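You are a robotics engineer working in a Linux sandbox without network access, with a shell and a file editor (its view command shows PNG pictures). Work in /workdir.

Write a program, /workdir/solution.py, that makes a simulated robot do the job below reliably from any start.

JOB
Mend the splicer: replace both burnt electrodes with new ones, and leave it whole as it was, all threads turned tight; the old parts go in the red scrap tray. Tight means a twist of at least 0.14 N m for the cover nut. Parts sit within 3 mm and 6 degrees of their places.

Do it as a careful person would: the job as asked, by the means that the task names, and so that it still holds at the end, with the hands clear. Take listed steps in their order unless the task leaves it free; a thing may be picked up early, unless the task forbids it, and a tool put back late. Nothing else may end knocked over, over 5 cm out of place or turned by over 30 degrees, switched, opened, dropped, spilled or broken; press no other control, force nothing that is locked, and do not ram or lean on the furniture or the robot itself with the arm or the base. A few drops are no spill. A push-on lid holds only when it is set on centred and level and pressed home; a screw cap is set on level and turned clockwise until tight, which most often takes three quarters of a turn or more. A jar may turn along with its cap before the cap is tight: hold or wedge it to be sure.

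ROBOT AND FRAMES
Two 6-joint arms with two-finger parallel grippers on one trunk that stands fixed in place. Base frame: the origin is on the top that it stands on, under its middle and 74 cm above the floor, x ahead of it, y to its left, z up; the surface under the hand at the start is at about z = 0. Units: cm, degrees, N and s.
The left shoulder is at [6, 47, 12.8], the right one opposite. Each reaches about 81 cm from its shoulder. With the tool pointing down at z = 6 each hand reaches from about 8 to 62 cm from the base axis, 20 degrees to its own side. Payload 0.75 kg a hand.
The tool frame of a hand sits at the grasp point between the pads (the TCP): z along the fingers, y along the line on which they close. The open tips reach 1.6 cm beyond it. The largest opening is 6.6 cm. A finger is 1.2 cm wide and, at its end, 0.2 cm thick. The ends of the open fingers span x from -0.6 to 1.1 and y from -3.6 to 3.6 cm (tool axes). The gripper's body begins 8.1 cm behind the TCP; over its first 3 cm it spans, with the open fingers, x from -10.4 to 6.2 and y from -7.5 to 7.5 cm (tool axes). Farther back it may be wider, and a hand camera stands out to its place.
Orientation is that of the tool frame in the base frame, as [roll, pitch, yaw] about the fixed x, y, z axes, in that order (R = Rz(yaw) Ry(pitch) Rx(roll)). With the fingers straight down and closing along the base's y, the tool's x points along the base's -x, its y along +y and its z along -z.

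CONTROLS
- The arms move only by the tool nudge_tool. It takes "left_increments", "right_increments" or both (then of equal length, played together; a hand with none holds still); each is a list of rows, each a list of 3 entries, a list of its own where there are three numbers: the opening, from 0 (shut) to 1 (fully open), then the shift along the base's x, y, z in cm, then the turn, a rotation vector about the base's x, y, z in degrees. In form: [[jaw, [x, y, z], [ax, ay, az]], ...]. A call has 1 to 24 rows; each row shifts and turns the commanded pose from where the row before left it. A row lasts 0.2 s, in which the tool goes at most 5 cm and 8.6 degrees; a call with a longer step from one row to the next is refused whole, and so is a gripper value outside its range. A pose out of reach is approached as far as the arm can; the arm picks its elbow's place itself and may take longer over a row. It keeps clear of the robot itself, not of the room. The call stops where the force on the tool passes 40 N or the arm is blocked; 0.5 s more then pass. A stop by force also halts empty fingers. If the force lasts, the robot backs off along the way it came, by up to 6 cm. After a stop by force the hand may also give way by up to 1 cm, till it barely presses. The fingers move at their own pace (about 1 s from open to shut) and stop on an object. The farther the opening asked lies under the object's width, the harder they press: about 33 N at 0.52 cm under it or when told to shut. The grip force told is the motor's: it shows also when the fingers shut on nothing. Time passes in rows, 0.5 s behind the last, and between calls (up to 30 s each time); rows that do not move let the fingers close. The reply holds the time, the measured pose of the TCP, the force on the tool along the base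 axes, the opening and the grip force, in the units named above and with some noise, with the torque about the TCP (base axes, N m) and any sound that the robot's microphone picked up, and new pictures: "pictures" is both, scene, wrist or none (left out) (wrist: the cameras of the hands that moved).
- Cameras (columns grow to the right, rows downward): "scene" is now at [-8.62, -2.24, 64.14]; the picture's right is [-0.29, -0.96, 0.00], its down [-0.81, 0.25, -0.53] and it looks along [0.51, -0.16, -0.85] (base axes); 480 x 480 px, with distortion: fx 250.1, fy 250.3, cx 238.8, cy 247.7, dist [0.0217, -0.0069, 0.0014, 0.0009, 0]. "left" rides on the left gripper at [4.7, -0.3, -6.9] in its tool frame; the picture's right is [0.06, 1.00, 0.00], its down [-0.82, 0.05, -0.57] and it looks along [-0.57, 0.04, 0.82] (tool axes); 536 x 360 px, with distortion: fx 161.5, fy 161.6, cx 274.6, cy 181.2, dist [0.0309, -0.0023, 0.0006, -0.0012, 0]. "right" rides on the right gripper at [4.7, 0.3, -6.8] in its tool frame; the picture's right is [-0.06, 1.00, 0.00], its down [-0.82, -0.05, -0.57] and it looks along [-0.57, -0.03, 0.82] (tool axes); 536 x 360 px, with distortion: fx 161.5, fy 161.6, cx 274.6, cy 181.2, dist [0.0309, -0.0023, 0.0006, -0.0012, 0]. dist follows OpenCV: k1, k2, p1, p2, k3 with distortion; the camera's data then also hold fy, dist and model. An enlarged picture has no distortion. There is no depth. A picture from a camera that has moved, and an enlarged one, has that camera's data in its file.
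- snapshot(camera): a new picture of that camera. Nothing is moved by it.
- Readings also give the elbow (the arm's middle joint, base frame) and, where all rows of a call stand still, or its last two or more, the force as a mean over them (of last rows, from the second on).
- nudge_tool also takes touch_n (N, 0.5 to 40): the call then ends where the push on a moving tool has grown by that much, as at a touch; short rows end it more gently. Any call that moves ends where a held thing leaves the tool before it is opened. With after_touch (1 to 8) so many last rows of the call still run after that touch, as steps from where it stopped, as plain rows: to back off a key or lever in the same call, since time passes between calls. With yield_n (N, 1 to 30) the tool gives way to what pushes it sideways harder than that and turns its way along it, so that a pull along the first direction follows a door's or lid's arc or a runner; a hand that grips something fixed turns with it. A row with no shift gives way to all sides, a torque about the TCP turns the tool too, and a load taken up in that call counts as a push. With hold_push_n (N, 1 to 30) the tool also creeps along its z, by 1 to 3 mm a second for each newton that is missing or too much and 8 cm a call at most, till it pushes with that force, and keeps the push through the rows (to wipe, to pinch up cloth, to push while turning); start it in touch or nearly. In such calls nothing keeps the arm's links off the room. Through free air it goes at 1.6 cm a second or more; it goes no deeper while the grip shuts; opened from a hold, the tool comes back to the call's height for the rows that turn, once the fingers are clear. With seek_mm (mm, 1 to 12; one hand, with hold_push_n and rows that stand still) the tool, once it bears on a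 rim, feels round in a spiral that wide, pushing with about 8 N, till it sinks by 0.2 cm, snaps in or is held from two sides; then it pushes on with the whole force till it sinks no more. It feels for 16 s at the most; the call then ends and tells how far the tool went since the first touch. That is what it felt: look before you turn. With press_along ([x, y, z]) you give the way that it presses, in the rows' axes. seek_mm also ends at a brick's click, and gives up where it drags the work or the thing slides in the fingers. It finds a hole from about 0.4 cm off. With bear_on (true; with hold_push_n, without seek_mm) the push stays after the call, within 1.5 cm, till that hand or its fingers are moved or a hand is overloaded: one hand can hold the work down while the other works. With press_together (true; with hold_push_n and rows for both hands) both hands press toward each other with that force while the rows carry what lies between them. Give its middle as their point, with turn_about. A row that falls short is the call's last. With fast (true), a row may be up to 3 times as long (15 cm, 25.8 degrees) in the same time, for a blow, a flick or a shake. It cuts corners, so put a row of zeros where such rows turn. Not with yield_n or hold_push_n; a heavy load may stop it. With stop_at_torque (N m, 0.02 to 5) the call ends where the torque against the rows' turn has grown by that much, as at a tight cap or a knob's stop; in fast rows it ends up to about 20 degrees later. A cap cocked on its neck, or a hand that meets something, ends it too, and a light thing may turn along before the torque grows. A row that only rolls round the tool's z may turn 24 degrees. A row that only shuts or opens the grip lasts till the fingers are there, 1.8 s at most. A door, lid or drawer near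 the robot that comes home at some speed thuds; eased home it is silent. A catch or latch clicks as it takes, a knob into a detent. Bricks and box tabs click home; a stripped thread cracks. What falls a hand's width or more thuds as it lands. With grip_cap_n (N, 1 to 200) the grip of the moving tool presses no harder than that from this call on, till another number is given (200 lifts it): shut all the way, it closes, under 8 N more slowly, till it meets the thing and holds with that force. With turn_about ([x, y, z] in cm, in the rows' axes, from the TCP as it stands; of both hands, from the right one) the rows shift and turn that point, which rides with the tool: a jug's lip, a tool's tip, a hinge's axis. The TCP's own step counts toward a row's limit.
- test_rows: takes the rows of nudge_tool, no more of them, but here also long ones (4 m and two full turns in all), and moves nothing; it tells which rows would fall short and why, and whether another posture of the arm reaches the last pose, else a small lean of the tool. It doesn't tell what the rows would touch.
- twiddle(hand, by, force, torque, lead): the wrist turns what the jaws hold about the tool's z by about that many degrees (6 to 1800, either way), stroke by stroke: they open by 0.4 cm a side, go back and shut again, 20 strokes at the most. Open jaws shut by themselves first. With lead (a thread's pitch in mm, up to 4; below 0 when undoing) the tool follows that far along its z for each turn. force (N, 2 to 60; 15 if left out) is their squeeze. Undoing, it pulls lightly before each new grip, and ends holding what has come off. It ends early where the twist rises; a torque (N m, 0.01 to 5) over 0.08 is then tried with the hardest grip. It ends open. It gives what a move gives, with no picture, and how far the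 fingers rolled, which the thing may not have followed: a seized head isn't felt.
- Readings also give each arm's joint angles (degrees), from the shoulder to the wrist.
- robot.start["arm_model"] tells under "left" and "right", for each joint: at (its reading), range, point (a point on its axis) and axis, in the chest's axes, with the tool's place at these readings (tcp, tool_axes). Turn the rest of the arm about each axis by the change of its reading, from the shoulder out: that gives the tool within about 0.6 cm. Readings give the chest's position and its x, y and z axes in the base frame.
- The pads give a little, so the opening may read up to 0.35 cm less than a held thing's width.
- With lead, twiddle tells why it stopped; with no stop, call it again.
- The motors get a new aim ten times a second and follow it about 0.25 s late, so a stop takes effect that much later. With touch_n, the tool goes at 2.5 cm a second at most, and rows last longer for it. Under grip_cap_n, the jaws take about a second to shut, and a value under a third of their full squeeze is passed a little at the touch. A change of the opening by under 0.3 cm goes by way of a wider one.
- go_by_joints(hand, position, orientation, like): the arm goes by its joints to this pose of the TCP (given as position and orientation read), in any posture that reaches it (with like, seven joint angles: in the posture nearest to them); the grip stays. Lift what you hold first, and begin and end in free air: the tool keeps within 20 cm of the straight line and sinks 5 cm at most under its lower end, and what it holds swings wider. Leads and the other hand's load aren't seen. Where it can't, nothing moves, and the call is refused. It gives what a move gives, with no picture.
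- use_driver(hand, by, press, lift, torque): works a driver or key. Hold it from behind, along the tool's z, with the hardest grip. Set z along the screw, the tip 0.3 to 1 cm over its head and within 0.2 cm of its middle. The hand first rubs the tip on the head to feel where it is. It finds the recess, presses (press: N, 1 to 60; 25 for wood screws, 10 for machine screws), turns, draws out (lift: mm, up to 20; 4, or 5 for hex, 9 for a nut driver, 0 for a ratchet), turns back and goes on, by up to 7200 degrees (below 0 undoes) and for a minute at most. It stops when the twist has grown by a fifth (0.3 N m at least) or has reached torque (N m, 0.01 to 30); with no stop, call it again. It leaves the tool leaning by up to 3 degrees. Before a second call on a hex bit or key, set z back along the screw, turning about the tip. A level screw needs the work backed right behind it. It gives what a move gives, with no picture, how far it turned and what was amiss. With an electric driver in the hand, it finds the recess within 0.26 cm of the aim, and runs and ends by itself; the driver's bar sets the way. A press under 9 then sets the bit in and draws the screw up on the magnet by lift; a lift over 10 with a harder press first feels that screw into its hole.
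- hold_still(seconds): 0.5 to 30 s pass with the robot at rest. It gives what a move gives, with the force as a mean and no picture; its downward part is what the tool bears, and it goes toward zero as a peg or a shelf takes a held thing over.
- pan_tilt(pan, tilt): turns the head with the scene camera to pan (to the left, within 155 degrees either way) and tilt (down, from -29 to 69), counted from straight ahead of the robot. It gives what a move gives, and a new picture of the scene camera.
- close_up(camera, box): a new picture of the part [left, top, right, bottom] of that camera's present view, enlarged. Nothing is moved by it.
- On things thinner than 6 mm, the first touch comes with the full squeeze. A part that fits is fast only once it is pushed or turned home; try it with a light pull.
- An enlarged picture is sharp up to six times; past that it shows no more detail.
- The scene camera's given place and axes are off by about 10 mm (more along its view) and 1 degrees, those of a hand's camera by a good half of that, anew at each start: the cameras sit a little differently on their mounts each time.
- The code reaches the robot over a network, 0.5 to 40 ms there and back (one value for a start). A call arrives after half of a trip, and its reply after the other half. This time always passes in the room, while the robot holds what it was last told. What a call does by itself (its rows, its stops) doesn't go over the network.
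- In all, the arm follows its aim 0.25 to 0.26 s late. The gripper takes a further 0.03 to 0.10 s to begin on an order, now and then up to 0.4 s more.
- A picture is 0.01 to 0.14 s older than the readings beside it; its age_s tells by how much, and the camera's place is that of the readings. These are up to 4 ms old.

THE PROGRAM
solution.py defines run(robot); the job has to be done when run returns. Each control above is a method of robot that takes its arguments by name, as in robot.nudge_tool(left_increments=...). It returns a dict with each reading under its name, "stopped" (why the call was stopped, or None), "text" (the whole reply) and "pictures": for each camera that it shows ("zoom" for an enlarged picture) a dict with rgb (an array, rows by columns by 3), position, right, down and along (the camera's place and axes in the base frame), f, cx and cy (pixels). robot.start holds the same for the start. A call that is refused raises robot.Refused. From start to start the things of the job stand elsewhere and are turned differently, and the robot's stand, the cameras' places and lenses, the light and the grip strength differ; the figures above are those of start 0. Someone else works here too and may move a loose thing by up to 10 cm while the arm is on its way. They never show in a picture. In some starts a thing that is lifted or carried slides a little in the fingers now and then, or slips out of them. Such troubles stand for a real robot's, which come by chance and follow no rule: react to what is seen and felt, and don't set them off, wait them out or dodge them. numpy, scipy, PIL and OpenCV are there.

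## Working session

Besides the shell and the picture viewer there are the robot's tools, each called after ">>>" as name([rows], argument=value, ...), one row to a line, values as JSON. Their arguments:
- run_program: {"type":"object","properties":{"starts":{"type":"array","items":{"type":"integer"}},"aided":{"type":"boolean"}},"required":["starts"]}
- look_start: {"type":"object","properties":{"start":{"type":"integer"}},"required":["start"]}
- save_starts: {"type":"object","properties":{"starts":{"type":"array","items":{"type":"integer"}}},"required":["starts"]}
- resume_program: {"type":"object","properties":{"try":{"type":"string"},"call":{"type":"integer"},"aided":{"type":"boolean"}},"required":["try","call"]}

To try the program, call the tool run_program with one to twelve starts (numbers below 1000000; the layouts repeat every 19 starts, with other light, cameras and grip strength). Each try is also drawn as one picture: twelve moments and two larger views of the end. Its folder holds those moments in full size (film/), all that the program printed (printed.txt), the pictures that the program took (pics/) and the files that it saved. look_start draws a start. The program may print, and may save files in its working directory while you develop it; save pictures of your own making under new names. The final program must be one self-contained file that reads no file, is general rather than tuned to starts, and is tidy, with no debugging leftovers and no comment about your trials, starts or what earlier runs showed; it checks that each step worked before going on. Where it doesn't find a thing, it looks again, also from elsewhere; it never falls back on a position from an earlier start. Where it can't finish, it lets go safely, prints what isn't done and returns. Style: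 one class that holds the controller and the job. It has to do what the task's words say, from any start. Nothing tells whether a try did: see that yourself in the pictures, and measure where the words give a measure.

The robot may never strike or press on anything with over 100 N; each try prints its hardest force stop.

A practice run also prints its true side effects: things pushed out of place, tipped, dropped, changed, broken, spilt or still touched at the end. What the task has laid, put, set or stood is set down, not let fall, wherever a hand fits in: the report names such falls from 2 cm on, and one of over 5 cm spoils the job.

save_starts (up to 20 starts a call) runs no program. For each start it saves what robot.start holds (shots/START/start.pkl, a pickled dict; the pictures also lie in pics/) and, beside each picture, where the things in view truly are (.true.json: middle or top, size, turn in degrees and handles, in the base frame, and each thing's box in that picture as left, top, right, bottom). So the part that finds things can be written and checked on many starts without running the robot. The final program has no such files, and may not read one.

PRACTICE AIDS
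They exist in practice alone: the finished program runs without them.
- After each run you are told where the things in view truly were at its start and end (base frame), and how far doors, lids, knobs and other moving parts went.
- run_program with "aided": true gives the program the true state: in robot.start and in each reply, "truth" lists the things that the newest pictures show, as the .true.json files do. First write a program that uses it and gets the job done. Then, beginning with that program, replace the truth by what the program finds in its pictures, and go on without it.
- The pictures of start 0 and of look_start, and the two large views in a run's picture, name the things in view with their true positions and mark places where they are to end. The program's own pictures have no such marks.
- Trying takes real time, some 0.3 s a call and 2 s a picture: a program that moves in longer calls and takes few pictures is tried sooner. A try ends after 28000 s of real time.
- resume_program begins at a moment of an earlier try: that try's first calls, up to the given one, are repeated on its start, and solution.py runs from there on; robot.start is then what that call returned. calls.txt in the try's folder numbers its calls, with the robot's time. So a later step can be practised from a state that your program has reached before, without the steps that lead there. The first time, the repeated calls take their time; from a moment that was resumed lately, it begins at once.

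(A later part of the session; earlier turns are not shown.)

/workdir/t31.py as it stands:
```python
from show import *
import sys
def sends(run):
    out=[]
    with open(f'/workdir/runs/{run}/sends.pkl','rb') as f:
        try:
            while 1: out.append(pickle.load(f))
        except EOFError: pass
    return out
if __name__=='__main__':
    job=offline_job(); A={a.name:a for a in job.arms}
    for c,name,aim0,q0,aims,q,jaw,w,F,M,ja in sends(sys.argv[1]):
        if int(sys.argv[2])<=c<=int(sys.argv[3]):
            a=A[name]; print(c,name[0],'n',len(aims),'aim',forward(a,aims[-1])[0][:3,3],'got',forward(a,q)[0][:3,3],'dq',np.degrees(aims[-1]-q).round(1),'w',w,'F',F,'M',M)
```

>>> run_program(starts=[69,70,71,72,73,74,75,76,77,78,79,80], aided=true)

```text
start 69: the program ran to its end; ended at 3127 s after 2098 calls; force stops 1, the hardest at 40 N; side effects: none; picture: runs/044_start69/film.png
truly, at the start (base frame, cm): splicer body middle [41.1, -13.4, 6.3], turned 101.0 degrees; new electrode middle [40.5, 10.7, 0.6], turned -1.0 degrees; new electrode middle [48.2, 9.7, 0.6], turned 50.0 degrees; wind hood middle [41.0, -13.5, 12.9], turned 101.0 degrees; red scrap tray top [35.5, 22.0, 0.4], turned 90.0 degrees; leaflet middle [17.4, -14.3, 13.3], turned 86.0 degrees; red scrap tray middle [35.5, 22.0, 1.3], turned 90.0 degrees; electrode holder middle [49.0, 18.5, 0.5], turned 90.0 degrees
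truly, at the end (base frame, cm): splicer body middle [41.1, -13.4, 6.3], turned 101.0 degrees; new electrode middle [40.5, 10.7, 0.6], turned -1.0 degrees; electrode cover middle [51.0, -57.9, 0.9], turned -180.0 degrees; new electrode middle [2.9, 13.6, 0.6], turned -92.0 degrees; electrode cover middle [51.0, -40.0, 0.9], turned 90.0 degrees; mirror bridge middle [38.8, -52.8, 0.5], turned 91.0 degrees; cover nut middle [-2.8, -18.8, 0.9], turned -70.0 degrees; cover nut middle [48.2, -49.0, 0.9], turned -168.0 degrees; wind hood middle [39.0, -37.0, 2.9], turned -180.0 degrees; burnt electrode middle [37.5, 19.7, 1.0], turned -150.0 degrees; burnt electrode middle [34.0, 24.1, 1.0], turned 30.0 degrees; red scrap tray top [35.5, 22.0, 0.4], turned 90.0 degrees; red scrap tray middle [35.5, 22.0, 1.3], turned 90.0 degrees; leaflet middle [18.0, -14.4, 13.3], turned 87.0 degrees
SB 691 the right arm was stopped: stopped in row 5 (right hand): the force on
SB 772 the right hand did not get to where it was sent
SB 849 the right hand did not get to where it was sent
SB 1148 the right hand did not get to where it was sent
SB 1467 the right hand did not get to where it was sent
SB 1778 the right hand did not get to where it was sent
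SB 2095 the first new electrode does not stay in its place
Stopped: the first new electrode does not stay in its place. Not done: fit the first new electrode, fit the second new electrode, put back the first electrode cover, put back the second electrode cover, put back the first cover nut, put back the second cover nut, put back the mirror bridge, put back the wind hood.

start 70: the program ran to its end; ended at 1401 s after 1005 calls; force stops 0; side effects: none; picture: runs/044_start70/film.png
truly, at the start (base frame, cm): splicer body middle [20.6, 5.6, 6.3], turned -81.0 degrees; new electrode middle [8.6, -8.2, 0.6], turned -4.0 degrees; new electrode middle [25.9, -25.8, 0.6], turned -52.0 degrees; wind hood middle [20.7, 5.6, 12.9], turned -81.0 degrees; red scrap tray top [18.9, -13.2, 0.4], turned -160.0 degrees; leaflet middle [48.6, -12.7, 13.3], turned -87.0 degrees; red scrap tray middle [18.9, -13.2, 1.3], turned -160.0 degrees; electrode holder middle [6.0, -23.5, 0.5], turned -90.0 degrees
truly, at the end (base frame, cm): splicer body middle [20.5, 5.6, 6.3], turned -82.0 degrees; new electrode middle [18.7, 5.4, 10.6], turned -82.0 degrees; wind hood middle [20.6, 5.7, 12.9], turned -82.0 degrees; burnt electrode middle [21.8, -13.6, 1.0], turned 140.0 degrees; burnt electrode middle [15.8, -14.7, 1.0], turned 170.0 degrees; red scrap tray top [18.9, -13.2, 0.4], turned -160.0 degrees; leaflet middle [48.6, -12.7, 13.3], turned -87.0 degrees

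start 71: the program ran to its end; ended at 1417 s after 987 calls; force stops 0; side effects: none; picture: runs/044_start71/film.png
truly, at the start (base frame, cm): splicer body middle [17.5, -4.0, 6.3], turned -106.0 degrees; new electrode middle [11.1, -30.6, 0.6], turned -115.0 degrees; new electrode middle [2.6, -14.0, 0.6], turned 47.0 degrees; wind hood middle [17.6, -4.0, 12.9], turned -106.0 degrees; red scrap tray top [19.5, -27.0, 0.4], turned -90.0 degrees; red scrap tray middle [19.5, -27.0, 1.3], turned -90.0 degrees; leaflet middle [44.2, -3.7, 13.3], turned -108.0 degrees; electrode holder middle [6.0, -23.5, 0.5], turned -90.0 degrees
truly, at the end (base frame, cm): splicer body middle [17.5, -4.4, 6.3], turned -107.0 degrees; wind hood middle [17.6, -4.4, 12.9], turned -107.0 degrees; burnt electrode middle [21.5, -24.6, 1.0], turned -150.0 degrees; burnt electrode middle [18.8, -27.9, 1.0], turned 60.0 degrees; red scrap tray top [19.5, -26.9, 0.4], turned -90.0 degrees; red scrap tray middle [19.5, -26.9, 1.3], turned -90.0 degrees

start 72: the program ran to its end; ended at 1481 s after 1053 calls; force stops 0; side effects: none; picture: runs/044_start72/film.png
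truly, at the start (base frame, cm): splicer body middle [21.1, -2.4, 6.3], turned 144.0 degrees; new electrode middle [30.3, 33.9, 0.6], turned -155.0 degrees; new electrode middle [31.6, 24.7, 0.6], turned -6.0 degrees; wind hood middle [21.1, -2.4, 12.9], turned 144.0 degrees; red scrap tray top [10.5, 27.0, 0.4], turned 90.0 degrees; electrode holder middle [24.0, 23.5, 0.5], turned 90.0 degrees; red scrap tray middle [10.5, 27.0, 1.3], turned 90.0 degrees
truly, at the end (base frame, cm): splicer body middle [21.1, -2.3, 6.3], turned 144.0 degrees; new electrode middle [22.1, -0.9, 10.6], turned 144.0 degrees; new electrode middle [20.0, -4.0, 10.6], turned -35.0 degrees; wind hood middle [21.1, -2.4, 12.9], turned 144.0 degrees; burnt electrode middle [10.8, 28.5, 1.0], turned 89.0 degrees; burnt electrode middle [9.5, 23.5, 1.0], turned 90.0 degrees; red scrap tray top [10.5, 26.9, 0.4], turned 90.0 degrees; electrode holder middle [24.0, 23.5, 0.5], turned 90.0 degrees; red scrap tray middle [10.5, 26.9, 1.3], turned 90.0 degrees
SB 653 the second electrode cover is not where it was

start 73: the program ran to its end; ended at 1676 s after 1236 calls; force stops 0; side effects: none; picture: runs/044_start73/film.png
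truly, at the start (base frame, cm): splicer body middle [19.1, -13.3, 6.3], turned 60.0 degrees; new electrode middle [2.2, 9.3, 0.6], turned 27.0 degrees; new electrode middle [13.5, 3.0, 0.6], turned 81.0 degrees; wind hood middle [19.0, -13.3, 12.9], turned 60.0 degrees; red scrap tray top [5.5, 22.0, 0.4], turned 90.0 degrees; electrode holder middle [19.0, 18.5, 0.5], turned 90.0 degrees
truly, at the end (base frame, cm): splicer body middle [19.0, -13.3, 6.3], turned 60.0 degrees; wind hood middle [19.0, -13.3, 12.9], turned 60.0 degrees; burnt electrode middle [3.5, 23.6, 1.0], turned 31.0 degrees; burnt electrode middle [7.2, 19.1, 1.0], turned -152.0 degrees; red scrap tray top [5.5, 21.9, 0.4], turned 90.0 degrees
SB 619 the first new electrode is not where it was

start 74: the program ran to its end; ended at 1398 s after 1006 calls; force stops 0; side effects: none; picture: runs/044_start74/film.png
truly, at the start (base frame, cm): splicer body middle [16.8, -2.6, 6.3], turned 106.0 degrees; new electrode middle [17.2, 29.9, 0.6], turned 63.0 degrees; new electrode middle [12.1, 27.4, 0.6], turned 163.0 degrees; wind hood middle [16.7, -2.6, 12.9], turned 106.0 degrees; red scrap tray top [6.6, 16.1, 0.4], turned -115.0 degrees; electrode holder middle [19.0, 18.5, 0.5], turned 90.0 degrees; red scrap tray middle [6.6, 16.1, 1.3], turned -115.0 degrees
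truly, at the end (base frame, cm): splicer body middle [16.8, -2.7, 6.3], turned 106.0 degrees; new electrode middle [18.5, -2.2, 10.6], turned 106.0 degrees; wind hood middle [16.7, -2.7, 12.9], turned 106.0 degrees; burnt electrode middle [4.1, 14.4, 1.0], turned 6.0 degrees; burnt electrode middle [8.8, 18.8, 1.0], turned -84.0 degrees; red scrap tray top [6.6, 16.1, 0.4], turned -115.0 degrees

start 75: the program ran to its end; ended at 1514 s after 1133 calls; force stops 0; side effects: none; picture: runs/044_start75/film.png
truly, at the start (base frame, cm): splicer body middle [15.8, -7.4, 6.3], turned -65.0 degrees; new electrode middle [3.3, -33.1, 0.6], turned 0.0 degrees; new electrode middle [6.7, 7.3, 0.6], turned 63.0 degrees; wind hood middle [15.9, -7.4, 12.9], turned -65.0 degrees; red scrap tray top [19.5, -27.0, 0.4], turned -90.0 degrees; red scrap tray middle [19.5, -27.0, 1.3], turned -90.0 degrees; leaflet middle [48.6, -8.6, 13.3], turned -82.0 degrees
truly, at the end (base frame, cm): splicer body middle [16.1, -7.7, 6.3], turned -68.0 degrees; wind hood middle [16.2, -7.6, 12.9], turned -68.0 degrees; burnt electrode middle [19.0, -30.3, 1.0], turned -120.0 degrees; burnt electrode middle [18.7, -26.3, 1.0], turned 58.0 degrees; red scrap tray top [19.5, -27.0, 0.4], turned -90.0 degrees; red scrap tray middle [19.5, -27.0, 1.3], turned -90.0 degrees
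SB 539 the first new electrode does not go into its seat

start 76: the program ran to its end; ended at 1541 s after 1131 calls; force stops 0; side effects: none; picture: runs/044_start76/film.png
truly, at the start (base frame, cm): splicer body middle [18.7, 2.2, 6.3], turned -89.0 degrees; new electrode middle [11.6, -15.7, 0.6], turned -150.0 degrees; new electrode middle [24.8, -9.0, 0.6], turned -50.0 degrees; wind hood middle [18.8, 2.2, 12.9], turned -89.0 degrees; red scrap tray top [19.5, -27.0, 0.4], turned -90.0 degrees; leaflet middle [39.8, -12.6, 13.3], turned -91.0 degrees; red scrap tray middle [19.5, -27.0, 1.3], turned -90.0 degrees; electrode holder middle [6.0, -23.5, 0.5], turned -90.0 degrees
truly, at the end (base frame, cm): splicer body middle [18.8, 2.4, 6.3], turned -88.0 degrees; wind hood middle [18.9, 2.4, 12.9], turned -88.0 degrees; burnt electrode middle [19.2, -30.5, 1.0], turned -121.0 degrees; burnt electrode middle [20.3, -24.8, 1.0], turned -11.0 degrees; red scrap tray top [19.5, -27.0, 0.4], turned -90.0 degrees; red scrap tray middle [19.5, -27.0, 1.3], turned -90.0 degrees; leaflet middle [39.8, -12.6, 13.3], turned -91.0 degrees
SB 440 the right arm was stopped: stopped in row 2 (right hand): the held thi

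start 77: the program ran to its end; ended at 1439 s after 1008 calls; force stops 0; side effects: none; picture: runs/044_start77/film.png
truly, at the start (base frame, cm): splicer body middle [19.3, -7.7, 6.3], turned -99.0 degrees; new electrode middle [8.0, -19.5, 0.6], turned -98.0 degrees; new electrode middle [2.2, -11.0, 0.6], turned 139.0 degrees; wind hood middle [19.4, -7.7, 12.9], turned -99.0 degrees; red scrap tray top [18.5, -27.0, 0.4], turned -76.0 degrees; red scrap tray middle [18.5, -27.0, 1.3], turned -76.0 degrees; leaflet middle [43.8, -5.0, 13.3], turned -94.0 degrees; electrode holder middle [6.0, -28.5, 0.5], turned -90.0 degrees
truly, at the end (base frame, cm): splicer body middle [19.3, -7.7, 6.3], turned -99.0 degrees; wind hood middle [19.4, -7.7, 12.9], turned -99.0 degrees; burnt electrode middle [17.7, -24.8, 1.0], turned -46.0 degrees; burnt electrode middle [20.1, -28.8, 1.0], turned 43.0 degrees; red scrap tray top [18.5, -26.9, 0.4], turned -76.0 degrees; red scrap tray middle [18.5, -26.9, 1.3], turned -76.0 degrees

start 78: the program ran to its end; ended at 1445 s after 1170 calls; force stops 0; side effects: none; picture: runs/044_start78/film.png
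truly, at the start (base frame, cm): splicer body middle [15.5, -3.4, 6.3], turned -88.0 degrees; new electrode middle [8.1, -21.6, 1.2], turned 24.0 degrees; new electrode middle [6.9, -35.0, 0.6], turned 37.0 degrees; wind hood middle [15.6, -3.4, 12.9], turned -88.0 degrees; red scrap tray top [19.5, -27.0, 0.4], turned -90.0 degrees; red scrap tray middle [19.5, -27.0, 1.3], turned -90.0 degrees; leaflet middle [44.7, -5.6, 13.3], turned -84.0 degrees; electrode holder middle [5.5, -23.2, 0.5], turned -57.0 degrees
truly, at the end (base frame, cm): splicer body middle [15.5, -3.4, 6.3], turned -88.0 degrees; new electrode middle [8.1, -21.6, 1.2], turned 24.0 degrees; electrode cover middle [15.4, 17.0, 0.9], turned -95.0 degrees; new electrode middle [6.9, -35.0, 0.6], turned 37.0 degrees; electrode cover middle [42.0, -55.1, 0.9], turned -86.0 degrees; mirror bridge middle [30.1, -54.1, 0.5], turned -86.0 degrees; cover nut middle [33.0, -27.7, 0.9], turned 62.0 degrees; cover nut middle [-3.6, -15.7, 0.9], turned 159.0 degrees; wind hood middle [39.0, -39.9, 2.9], turned -177.0 degrees; burnt electrode middle [18.9, -30.2, 1.0], turned -116.0 degrees; burnt electrode middle [18.8, -23.4, 1.0], turned 59.0 degrees; red scrap tray top [19.5, -26.9, 0.4], turned -90.0 degrees; leaflet middle [44.7, -5.6, 13.3], turned -84.0 degrees; red scrap tray middle [19.5, -26.9, 1.3], turned -90.0 degrees; electrode holder middle [5.5, -23.2, 0.5], turned -57.0 degrees
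SB 512 there is no way to take the first new electrode to its place
SB 570 there is no way to take the first new electrode to its place
SB 627 there is no way to take the first new electrode to its place
SB 851 there is no way to take the first new electrode to its place
SB 909 the first new electrode is not where it was
SB 969 there is no way to take the first new electrode to its place
SB 1109 the first new electrode is not where it was
 in g
    if not DROP: return f()
                        ~^^
  File "solution.py", line 1881, in g
    try: r = f(self, *a, **k)
             ~^^^^^^^^^^^^^^^
  File "solution.py", line 1762, in move
    if (item.on is way.arm or self.pick(way, item)) and self.put(way, item):
                              ~~~~~~~~~^^^^^^^^^^^
  File "solution.py", line 1884, in g
    if _S.setbacks > MAXSET: log('SETBACK in', text, ':', e); raise SystemError('too many setbacks')
                                                              ^^^^^^^^^^^^^^^^^^^^^^^^^^^^^^^^^^^^^^
SystemError: too many setbacks

start 79: the program ran to its end; ended at 1480 s after 1005 calls; force stops 0; side effects: none; picture: runs/044_start79/film.png
truly, at the start (base frame, cm): splicer body middle [15.3, -5.4, 6.3], turned 83.0 degrees; new electrode middle [27.2, 27.4, 0.6], turned 71.0 degrees; new electrode middle [6.9, 8.1, 1.2], turned 104.0 degrees; wind hood middle [15.2, -5.4, 12.9], turned 83.0 degrees; red scrap tray top [5.5, 22.0, 0.4], turned 90.0 degrees; electrode holder middle [10.8, 8.8, 0.5], turned 87.0 degrees; red scrap tray middle [5.5, 22.0, 1.3], turned 90.0 degrees
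truly, at the end (base frame, cm): splicer body middle [15.4, -5.5, 6.3], turned 83.0 degrees; new electrode middle [13.4, -5.3, 10.6], turned -97.0 degrees; wind hood middle [15.3, -5.4, 12.9], turned 83.0 degrees; burnt electrode middle [4.4, 24.8, 1.0], turned 88.0 degrees; burnt electrode middle [5.1, 19.1, 1.0], turned -92.0 degrees; red scrap tray top [5.5, 21.9, 0.4], turned 90.0 degrees

start 80: the program ran to its end; ended at 1551 s after 1156 calls; force stops 0; side effects: none; picture: runs/044_start80/film.png
truly, at the start (base frame, cm): splicer body middle [16.2, 5.2, 6.3], turned -75.0 degrees; new electrode middle [-2.0, -34.3, 0.6], turned 149.0 degrees; new electrode middle [-7.2, -25.6, 0.6], turned 25.0 degrees; wind hood middle [16.3, 5.3, 12.9], turned -75.0 degrees; red scrap tray top [15.5, -18.3, 0.4], turned 62.0 degrees; leaflet middle [40.3, 0.1, 13.3], turned -94.0 degrees; red scrap tray middle [15.5, -18.3, 1.3], turned 62.0 degrees; electrode holder middle [1.0, -23.5, 0.5], turned -90.0 degrees
truly, at the end (base frame, cm): splicer body middle [16.2, 5.3, 6.3], turned -75.0 degrees; wind hood middle [16.3, 5.3, 12.9], turned -75.0 degrees; burnt electrode middle [17.7, -16.1, 1.0], turned -120.0 degrees; burnt electrode middle [15.0, -21.4, 1.0], turned -119.0 degrees; red scrap tray top [15.5, -18.3, 0.4], turned 62.0 degrees
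SB 420 the fingers did not get hold of the first burnt electrode
```

```bash
cd /workdir && cat ep.sh lg.sh && ./ep.sh 044_start69 560 1200 | cut -c1-220 | head -90
```

```text
#!/bin/bash
# ep.sh RUN FROM TO : plans, picks, holds and setbacks only
awk -v a=$2 -v b=$3 '$1+0>=a && $1+0<=b' /workdir/runs/$1/log.txt | grep -E -e "- plan|SETBACK|check_hold|- shut|< p(ick|ut)|VERDICT|GUIDED|DROP|=====|< leads${X:+|$X}" | sed -E 's/^ *([0-9]+) +([0-9]+) +[0-9]+ +/\1 /; s/ +/ /g; s/\[ /[/g; s/ \]/]/g; s/electrode/el/g; s/(first|second) //g; s/SETBACK in ([a-z_]+).* : /SB \1: /; s/\. / /g; s/\.\]/]/g' | cut -c1-${W:-160}
#!/bin/bash
# lg.sh RUN [FROM [TO]] : compact log
awk -v a=${2:-0} -v b=${3:-99999} '$1+0>=a && $1+0<=b' /workdir/runs/$1/log.txt | grep -v -e "- track" -e "- level" -e " END" | sed -E 's/^ *([0-9]+) +([0-9]+) +[0-9]+ +/\1 /; s/ +/ /g; s/\[ /\[/g; s/ \]/\]/g; s/ = None//; s/way\([^)]*\) //; s/\([0-9., ]+\) q/q/; s/electrode/el/g' | cut -c1-${W:-150}
564 - plan burnt el scrap tray = way(left cost 4.7 grasp [0 -0 0.3 -0 -0 -90] to scrap tray [2 1 0 0 0 120]) 
577 - shut left burnt el g1.2 = None w 1.12 tw 0.06 q5 78.7 lag 0.37 z 1.65
578 < pick = True 
582 - check_hold left v107 burnt el = True held [-0.01 0.09 0.32 0.62 1.33 -89.91]
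593 < put = True 
593 ===== 10 fit the new el
608 - plan new el splicer = way(left cost 63.7 grasp [0 0 0.3 0 -0 90] to None [3 14 0 0 0 90]) 
629 - shut left new el g1.2 = None w 1.12 tw -0.05 q5 -5.0 lag 0.02 z 1.51
630 < pick = True 
635 - check_hold left v113 new el = True held [-0 -0.21 -0.07 -0.59 1.71 89.61]
647 < put = True 
660 - plan new el splicer = way(right cost 37.3 grasp [0 0 0.8 0 -25 0] to splicer [0 3 0 0 0 0]) 
665 < pick = False 
685 - plan new el splicer = way(right cost 46.4 grasp [0 0 0.6 6.1 -10.8 59.8] to None [51 -31 0 -0 -0 -90]) 
691 SB follow: the right arm was stopped: stopped in row 5 (right hand): the force on the tool passed its limit at 40 N (the readings are from after the stop); 
720 < leads = [0 2.7 0] | [6.9 -25.7 0] 
739 - plan new el splicer = way(right cost 36.7 grasp [0 0 0.8 0 -25 0] to splicer [0 3 0 0 0 0]) 
745 < pick = False 
766 - plan new el splicer = way(right cost 45.4 grasp [0 0 0.6 6.3 -10.9 59.8] to None [51 -31 0 -0 -0 -90]) 
772 SB follow: the right hand did not get to where it was sent
801 < leads = [0 2.7 0] | [6.9 -25.2 0] 
818 - plan new el splicer = way(right cost 36.8 grasp [0 0 0.8 0 -25 0] to splicer [0 3 0 0 0 0]) 
823 < pick = False 
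843 - plan new el splicer = way(right cost 45.5 grasp [-0 -0 0.6 6.3 -10.9 59.8] to None [51 -31 0 -0 -0 -90]) 
849 SB follow: the right hand did not get to where it was sent
879 < leads = [0 2.7 0] | [6.9 -24.2 0.2] 
1117 - plan new el splicer = way(right cost 36.6 grasp [0 0 0.8 0 -25 0] to splicer [0 3 0 0 0 0]) 
1122 < pick = False 
1142 - plan new el splicer = way(right cost 45.2 grasp [-0 0 0.6 6.3 -10.9 59.8] to None [51 -31 0 -0 -0 -90]) 
1148 SB follow: the right hand did not get to where it was sent
1187 < leads = [0 2.7 0] | [6.9 -23.5 0.2] 
```

```bash
cd /workdir && ./ep.sh 044_start78 480 1200 | cut -c1-220 | head -70; ./lg.sh 044_start78 500 575 | cut -c1-200 | head -70
```

```text
482 - check_hold right v98 burnt el = True held [-0.19 0.05 0.8 -0.61 0.75 4.64]
495 < put = True 
495 ===== 10 fit the new el
512 SB plan: there is no way to take the new el to its place
536 < leads = [0 2.7 0] | [0] 
570 SB plan: there is no way to take the new el to its place
594 < leads = [0 2.7 0] | [0] 
627 SB plan: there is no way to take the new el to its place
651 < leads = [0 2.7 0] | [0] 
851 SB plan: there is no way to take the new el to its place
875 < leads = [0 2.7 0] | [0] 
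904 - plan new el splicer = way(right cost 21.2 grasp [-0 0 0.9 -7 -5.3 -74.9] to None [27 -40 0 0 0 180]) 
909 SB pick: the new el is not where it was
937 < leads = [0 2.7 0] | [0] 
969 SB plan: there is no way to take the new el to its place
995 < leads = [0 2.7 0] | [0] 
1103 - plan new el splicer = way(right cost 31.1 grasp [-0 -0 0.9 -27.4 -35.7 -71.4] to None [51 -52 0 0 0 180]) 
1109 SB pick: the new el is not where it was
1137 < leads = [0 2.7 0] | [0] 
1165 - plan new el splicer = way(right cost 37.5 grasp [-0 -0 0.6 15 60.4 -94.7] to None [51 -52 0 -13 0 -0]) 
1170 SB pick: the new el is not where it was
512 test_rows right hand would fall short: row 16 (row 16: the arm would meet the robot's body; short by 1.9 cm and 0.0 degrees; no clear posture reac
512 SETBACK in plan first new el splicer : there is no way to take the first new el to its place
512 > recover first new el
512 > survey [10]
514 > find None splicer [16.03 -3.84 9.83] 14
516 < find = True on None [16.14 -3.66 10. 0. 0. -87.67]
516 > find None scrap tray [20.04 -27.3 0.28] 14
518 < find = True on None [20.23 -27.36 0. 0. 0. -89.61]
518 > find None el holder [5.99 -23.66 0.] 14
520 < find = True on None [5.99 -23.67 0. 0. 0. -56.23]
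520 > find None second new el [8.84 -22.64 0.93] 14
522 < find = True on el holder [0.85 2.97 0.65 0.01 -0.07 -97.38]
522 > find None wind hood [39.03 -39.94 -0.1] 14
524 < find = True on None [39.95 -40.15 -0.66 -1.15 -0.36 -176.2]
524 > find None mirror bridge [30.18 -55.03 0.05] 14
526 < find = True on None [30.81 -55.15 0.09 -0.59 0.4 -85.62]
526 > find None first cover nut [-3.37 -15.89 -0.95] 14
528 < find = True on None [-3.2 -16.15 -0.01 -0.04 -0. -0.13]
528 > find None second cover nut [33.17 -27.91 0.05] 14
530 < find = True on None [33.39 -27.7 -0.02 0.02 -0.1 -89.24]
530 > find None first el cover [42.09 -55.02 0.01] 14
532 < find = True on None [42.72 -55.04 -0.1 0.21 0.51 -85.04]
532 > find None second el cover [14.98 16.91 0.47] 14
534 < find = True on None [15.59 16.88 -0.06 0.04 0.23 85.56]
534 > retrieve first new el False
534 > leads first new el
535 match v123 splicer q 0.96 d 0.8 [16.07 -3.66 10.14 -0.48 0.54 -87.65] shift [-0.07 0. 0.14]
536 chart v124
536 < leads = [0. 2.7 0.] | [0] 
542 > find right first new el [8.05 -36.15 0.02] 13.00 [8.1 -36.2 0.] (0.8, 0.3, 0.8, 12.0)
544 < find = True on None [7.45 -35.61 0. -0.16 0.02 -144.83]
544 < retrieve = True 
561 test_rows right hand would fall short: row 16 (row 16: the arm would meet the robot's body; short by 0.4 cm and 0.0 degrees; no clear posture reac
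564 test_rows right hand would fall short: row 16 (row 16: the arm would meet the robot's body; short by 3.2 cm and 0.0 degrees; no clear posture reac
567 test_rows right hand would fall short: row 16 (row 16: the arm would meet the robot's body; short by 0.7 cm and 0.0 degrees; no clear posture reac
570 test_rows right hand would fall short: row 16 (row 16: the arm would meet the robot's body; short by 1.3 cm and 0.0 degrees; no clear posture reac
570 SETBACK in plan first new el splicer : there is no way to take the first new el to its place
570 > recover first new el
570 > survey [10]
572 > find None splicer [16.14 -3.66 10.] 14
574 < find = True on None [16.14 -3.67 10. 0. 0. -87.67]
574 > find None scrap tray [20.23 -27.36 0.] 14
```

```bash
cd /workdir && W=220 ./lg.sh 044_start69 645 695; grep -n "track" runs/044_start69/log.txt | awk -F: '$2+0>=640 && $2+0<=700' | cut -c1-200; python3 t31.py 044_start69 686 692 | cut -c1-220
```

```text
647 match v114 first new el q 0.99 d 0.3 [3.05 14. -0.04 0.22 0.25 89.81] shift [0.11 -0.04 0.16]
647 < put = True 
651 match v115 splicer q 0.92 d 2.9 [40.23 -13.41 10.94 -0.17 -0.53 102.69] shift [-0.78 0.05 0.54]
652 chart v116
660 - plan first new el splicer = 
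660 > pick first new el
664 - travel right [3.07 11.89 5.35 19.78 -19.39 88.19] 
665 match v117 first new el q 1.00 d 1.3 [2.13 13.38 -0.07 0.32 0.06 89.89] shift [-0.91 -0.62 -0.03]
665 < pick = False 
677 test_rows right hand would fall short: row 15, 16 (row 15: the arm would meet the robot's body; short by 5.3 cm and 1.0 degrees; no clear posture reaches the la
680 test_rows right hand would fall short: row 15, 16 (row 15: the arm would meet the robot's body; short by 0.4 cm and 0.0 degrees; another posture of the arm reac
681 test_rows right hand would fall short: row 15, 16 (row 15: the arm would meet the robot's body; short by 0.4 cm and 0.0 degrees; another posture of the arm reac
682 test_rows right hand would fall short: row 15, 16 (row 15: the arm would meet the robot's body; short by 0.4 cm and 0.0 degrees; another posture of the arm reac
685 - plan first new el splicer = 
685 > pick first new el
690 STOP stopped in row 5 (right hand): the force on the tool passed its limit at 40 N (the readings are from after the stop); the commanded pose is now the me
691 SETBACK in follow right (52, 6) : the right arm was stopped: stopped in row 5 (right hand): the force on the tool passed its limit at 40 N (the readings are from after the stop); the commanded pose is now the measure
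691 > recover first new el
692 > survey [10]
505: 647  838 1208    - track v114 first new electrode (1.0, 0.4, 0.8, 4.0) None = True on None [ 3.05 14.   -0.04  0.22  0.25 89.81]
513: 665  863 1237    - track v117 first new electrode (1.0, 0.4, 0.8, 4.0) None = True on None [ 2.13 13.38 -0.07  0.32  0.06 89.89]
686 r n 1 aim [ 33.94 -46.97  33.61] got [ 34.08 -46.95  33.14] dq [-0.1 -0.6 -0.3  0.1 -0.  -0. ] w 3.64 F [4.8, 0.3, 4.9] M [-0.03, -0.02, -0.02]
691 r n 53 aim [ 3.14 13.28  7.89] got [ 0.98 12.47  9.38] dq [-2.3  2.6 -2.   0.7 -0.6 -0. ] w 3.64 F [-0.2, -2.5, -0.3] M [-0.22, 0.01, 0.03]
692 r n 8 aim [ 1.92 11.96 15.07] got [ 1.28 11.79 13.58] dq [-0.7 -0.1 -2.5  0.3  1.4  0. ] w 3.64 F [-0.4, -10.3, -2.8] M [0.27, 0.07, -0.03]
```

```bash
cd /workdir && ./ep.sh 044_start69 400 600 | cut -c1-200; W=200 ./lg.sh 044_start78 495 513; echo; ./ep.sh 043_start59 600 900; grep -l . runs/*_start{2,21,40,59}/printed.txt | head; ./ep.sh 042_start40 400 700
```

```text
400 - shut right el cover g5.3 = None w 5.26 tw 0.05 q5 -150.2 lag 0.05 z 12.08
402 < pick = True 
407 - check_hold right v83 el cover = True held [0.01 -0.05 0.41 0.2 -0.09 -89.9]
418 < put = True 
418 ===== 8 scrap the burnt el
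434 - plan burnt el scrap tray = way(right cost 47.4 grasp [0 0 0.8 0 -25 0] to None [3 14 0 0 0 90]) 
448 - shut right burnt el g1.6 = None w 1.51 tw 0.00 q5 -78.0 lag 0.08 z 12.94
450 < pick = True 
455 - check_hold right v89 burnt el = True held [-0.25 0.02 1.16 0.32 -24.15 -0.2]
466 < put = True 
473 - plan burnt el scrap tray = way(left cost 3.0 grasp [0 0 0.3 0.1 -0.1 90] to scrap tray [-2 -1 0 0 0 -60]) 
491 - shut left burnt el g1.2 = None w 1.12 tw 0.03 q5 80.4 lag 0.09 z 1.66
492 < pick = True 
496 - check_hold left v95 burnt el = True held [0.01 -0.14 0.42 -0.58 0.27 89.98]
508 < put = True 
508 ===== 9 scrap the burnt el
524 - plan burnt el scrap tray = way(right cost 50.7 grasp [0 0 0.8 39 -0 175.7] to None [3 14 0 -0 -0 -90]) 
539 - shut right burnt el g1.6 = None w 1.51 tw -0.09 q5 -76.5 lag -0.02 z 12.88
541 < pick = True 
546 - check_hold right v101 burnt el = True held [0.27 -0.01 1.07 -36.97 0.74 -175.03]
557 < put = True 
564 - plan burnt el scrap tray = way(left cost 4.7 grasp [0 -0 0.3 -0 -0 -90] to scrap tray [2 1 0 0 0 120]) 
577 - shut left burnt el g1.2 = None w 1.12 tw 0.06 q5 78.7 lag 0.37 z 1.65
578 < pick = True 
582 - check_hold left v107 burnt el = True held [-0.01 0.09 0.32 0.62 1.33 -89.91]
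593 < put = True 
593 ===== 10 fit the new el
495 match v99 scrap tray q 0.95 d 0.1 [20.04 -27.3 0.28 0.15 -0.3 -93.47] shift [0.03 0.07 0.02]
495 match v99 second burnt el q 0.83 d 1.6 [18.48 -30.17 0.46 -0.28 -0.47 60.96] shift [-0.22 -0.15 0.15]
495 < put = True 
495 ===== 10 fit the first new el
495 > move first new el splicer
498 match v100 splicer q 0.95 d 2.3 [16.08 -3.66 10.13 -0.47 0.53 -87.67] shift [0.05 0.19 0.3]
499 chart v101
512 test_rows right hand would fall short: row 16 (row 16: the arm would meet the robot's body; short by 1.9 cm and 0.0 degrees; no clear posture reaches the last p
512 SETBACK in plan first new el splicer : there is no way to take the first new el to its place
512 > recover first new el
512 > survey [10]

600 - shut right burnt el g1.6 = None w 1.51 tw 0.00 q5 -5.8 lag 0.20 z 12.49
602 < pick = True 
605 - check_hold right v163 burnt el = True held [0.01 -0 1.12 0.51 2.69 -0.72]
618 < put = True 
618 ===== 10 fit the new el
623 - plan new el splicer = way(right cost 24.5 grasp [-0 0 0.9 31.5 8.3 -147.1] to None [33 -34 0 -0 -0 -90]) 
641 SB shut: the fingers did not get hold of the new el
669 < leads = [0 2.7 0] 
674 - plan new el splicer = way(right cost 23.7 grasp [-0 -0 0.9 31.5 8.3 -147.1] to None [33 -34 0 -0 -0 -90]) 
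693 SB shut: the fingers did not get hold of the new el
721 < leads = [0 2.7 0] 
726 - plan new el splicer = way(right cost 23.8 grasp [-0 0 0.9 31.5 8.3 -147.1] to None [33 -34 0 -0 -0 -90]) 
744 SB shut: the fingers did not get hold of the new el
772 < leads = [0 2.7 0] 
777 - plan new el splicer = way(right cost 23.7 grasp [-0 0 0.9 31.5 8.3 -147.1] to None [33 -34 0 -0 -0 -90]) 
795 SB shut: the fingers did not get hold of the new el
823 < leads = [0 2.7 0] 
828 - plan new el splicer = way(right cost 23.7 grasp [-0 0 0.9 31.4 8.3 -147.1] to None [33 -34 0 -0 -0 -90]) 
849 SB shut: the fingers did not get hold of the new el
877 < leads = [0 2.7 0] 
882 - plan new el splicer = way(right cost 23.7 grasp [-0 -0 0.9 31.5 8.3 -147.1] to None [33 -34 0 -0 -0 -90]) 
runs/025_start21/printed.txt
runs/038_start40/printed.txt
runs/042_start40/printed.txt
runs/043_start59/printed.txt
407 - shut right el cover g5.3 = None w 5.21 tw -0.01 q5 75.9 lag 0.10 z 11.73
409 < pick = True 
412 - check_hold right v117 el cover = True held [-0 -0.16 0.29 -0.37 0.25 89.99]
423 < put = True 
423 ===== 7 take off the el cover
424 - plan el cover None = way(right cost 5.9 grasp [0 0 0.4 0 0 -90] to None [27 -43 0 0 0 90]) 
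435 - shut right el cover g5.3 = None w 5.24 tw -0.03 q5 82.1 lag 0.15 z 11.83
437 < pick = True 
440 - check_hold right v121 el cover = True held [-0 0.03 0.39 0.09 1.33 -90.21]
451 < put = True 
451 ===== 8 scrap the burnt el
452 - plan burnt el scrap tray = way(right cost 1.1 grasp [0 0 0.8 0 0 180] to scrap tray [2 0 0 0 0 150]) 
465 - shut right burnt el g1.6 = None w 1.51 tw -0.01 q5 -12.6 lag -0.27 z 12.31
467 < pick = True 
469 - check_hold right v125 burnt el = True held [0.19 -0.01 0.91 -1.85 -0.08 179.87]
481 < put = True 
481 ===== 9 scrap the burnt el
482 - plan burnt el scrap tray = way(right cost 1.1 grasp [0 0 0.8 0 0 0] to scrap tray [-3 1 0 0 0 -30]) 
495 - shut right burnt el g1.6 = None w 1.51 tw 0.03 q5 -7.3 lag 0.15 z 12.31
497 < pick = True 
499 - check_hold right v129 burnt el = True held [-0.11 -0.01 0.95 0.75 0.34 0.16]
512 < put = True 
512 ===== 10 fit the new el
515 - plan new el splicer = way(right cost 24.8 grasp [-0 0 0.9 31.9 24.4 -101.3] to None [51 -55 0 0 0 180]) 
527 - shut right new el g1.2 = None w 1.12 tw 0.00 q5 -7.7 lag -0.05 z 2.20
528 < pick = True 
532 - check_hold right v133 new el = True held [-0.01 -0.16 0.8 27.63 26.74 -86.91]
541 < put = True 
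542 - plan new el splicer = way(right cost 2.5 grasp [0 0 0.8 0 0 180] to splicer [0 3 0 0 0 0]) 
557 - shut right new el g1.6 = None w 1.51 tw -0.07 q5 -7.1 lag -0.14 z 2.46
558 < pick = True 
562 - check_hold right v137 new el = True held [-0.23 -0 0.66 1.01 0.92 -179.56]
564 - check_hold right v138 new el = True held [-0.2 -0.01 0.72 2.28 -0.05 -179.83]
577 < put = True 
577 ===== 11 fit the new el
578 - plan new el splicer = way(right cost 1.2 grasp [0 0 0.8 0 0 0] to splicer [0 -3 0 0 0 180]) 
591 - shut right new el g1.6 = None w 1.51 tw -0.01 q5 -115.2 lag -0.09 z 3.00
592 < pick = True 
595 - check_hold right v142 new el = True held [-0.05 -0.01 0.92 0.38 0.23 -0.18]
597 - check_hold right v143 new el = True held [-0.02 -0.02 0.85 0.65 0.93 -0.11]
616 < put = True 
616 ===== 12 put back the el cover
617 - plan el cover splicer = way(right cost 1.1 grasp [0 0 0.4 0 0 90] to splicer [0 3 0 0 0 0]) 
630 - shut right el cover g5.3 = None w 5.21 tw 0.02 q5 -11.4 lag -0.13 z 2.05
631 < pick = True 
634 - check_hold right v147 el cover = True held [-0 0 0.43 -0.6 0.42 90.16]
636 - check_hold right v148 el cover = True held [-0 -0 0.43 -0.57 0.46 90.17]
656 < put = True 
656 ===== 13 put back the el cover
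657 - plan el cover splicer = way(right cost 0.8 grasp [0 0 0.4 0 0 -90] to splicer [0 -3 0 0 0 180]) 
670 - shut right el cover g5.3 = None w 5.21 tw -0.08 q5 12.6 lag -0.20 z 1.90
671 < pick = True 
674 - check_hold right v152 el cover = True held [0 0.12 0.27 0.18 0.37 -89.93]
676 - check_hold right v153 el cover = True held [0 0.12 0.27 0.18 0.39 -89.93]
696 < put = True 
696 ===== 14 put back the cover nut
697 - plan cover nut splicer = way(right cost 0.6 grasp [0.3 -0 0.7 0 0 180] to splicer [2 3 2 0 0 0]) 
```

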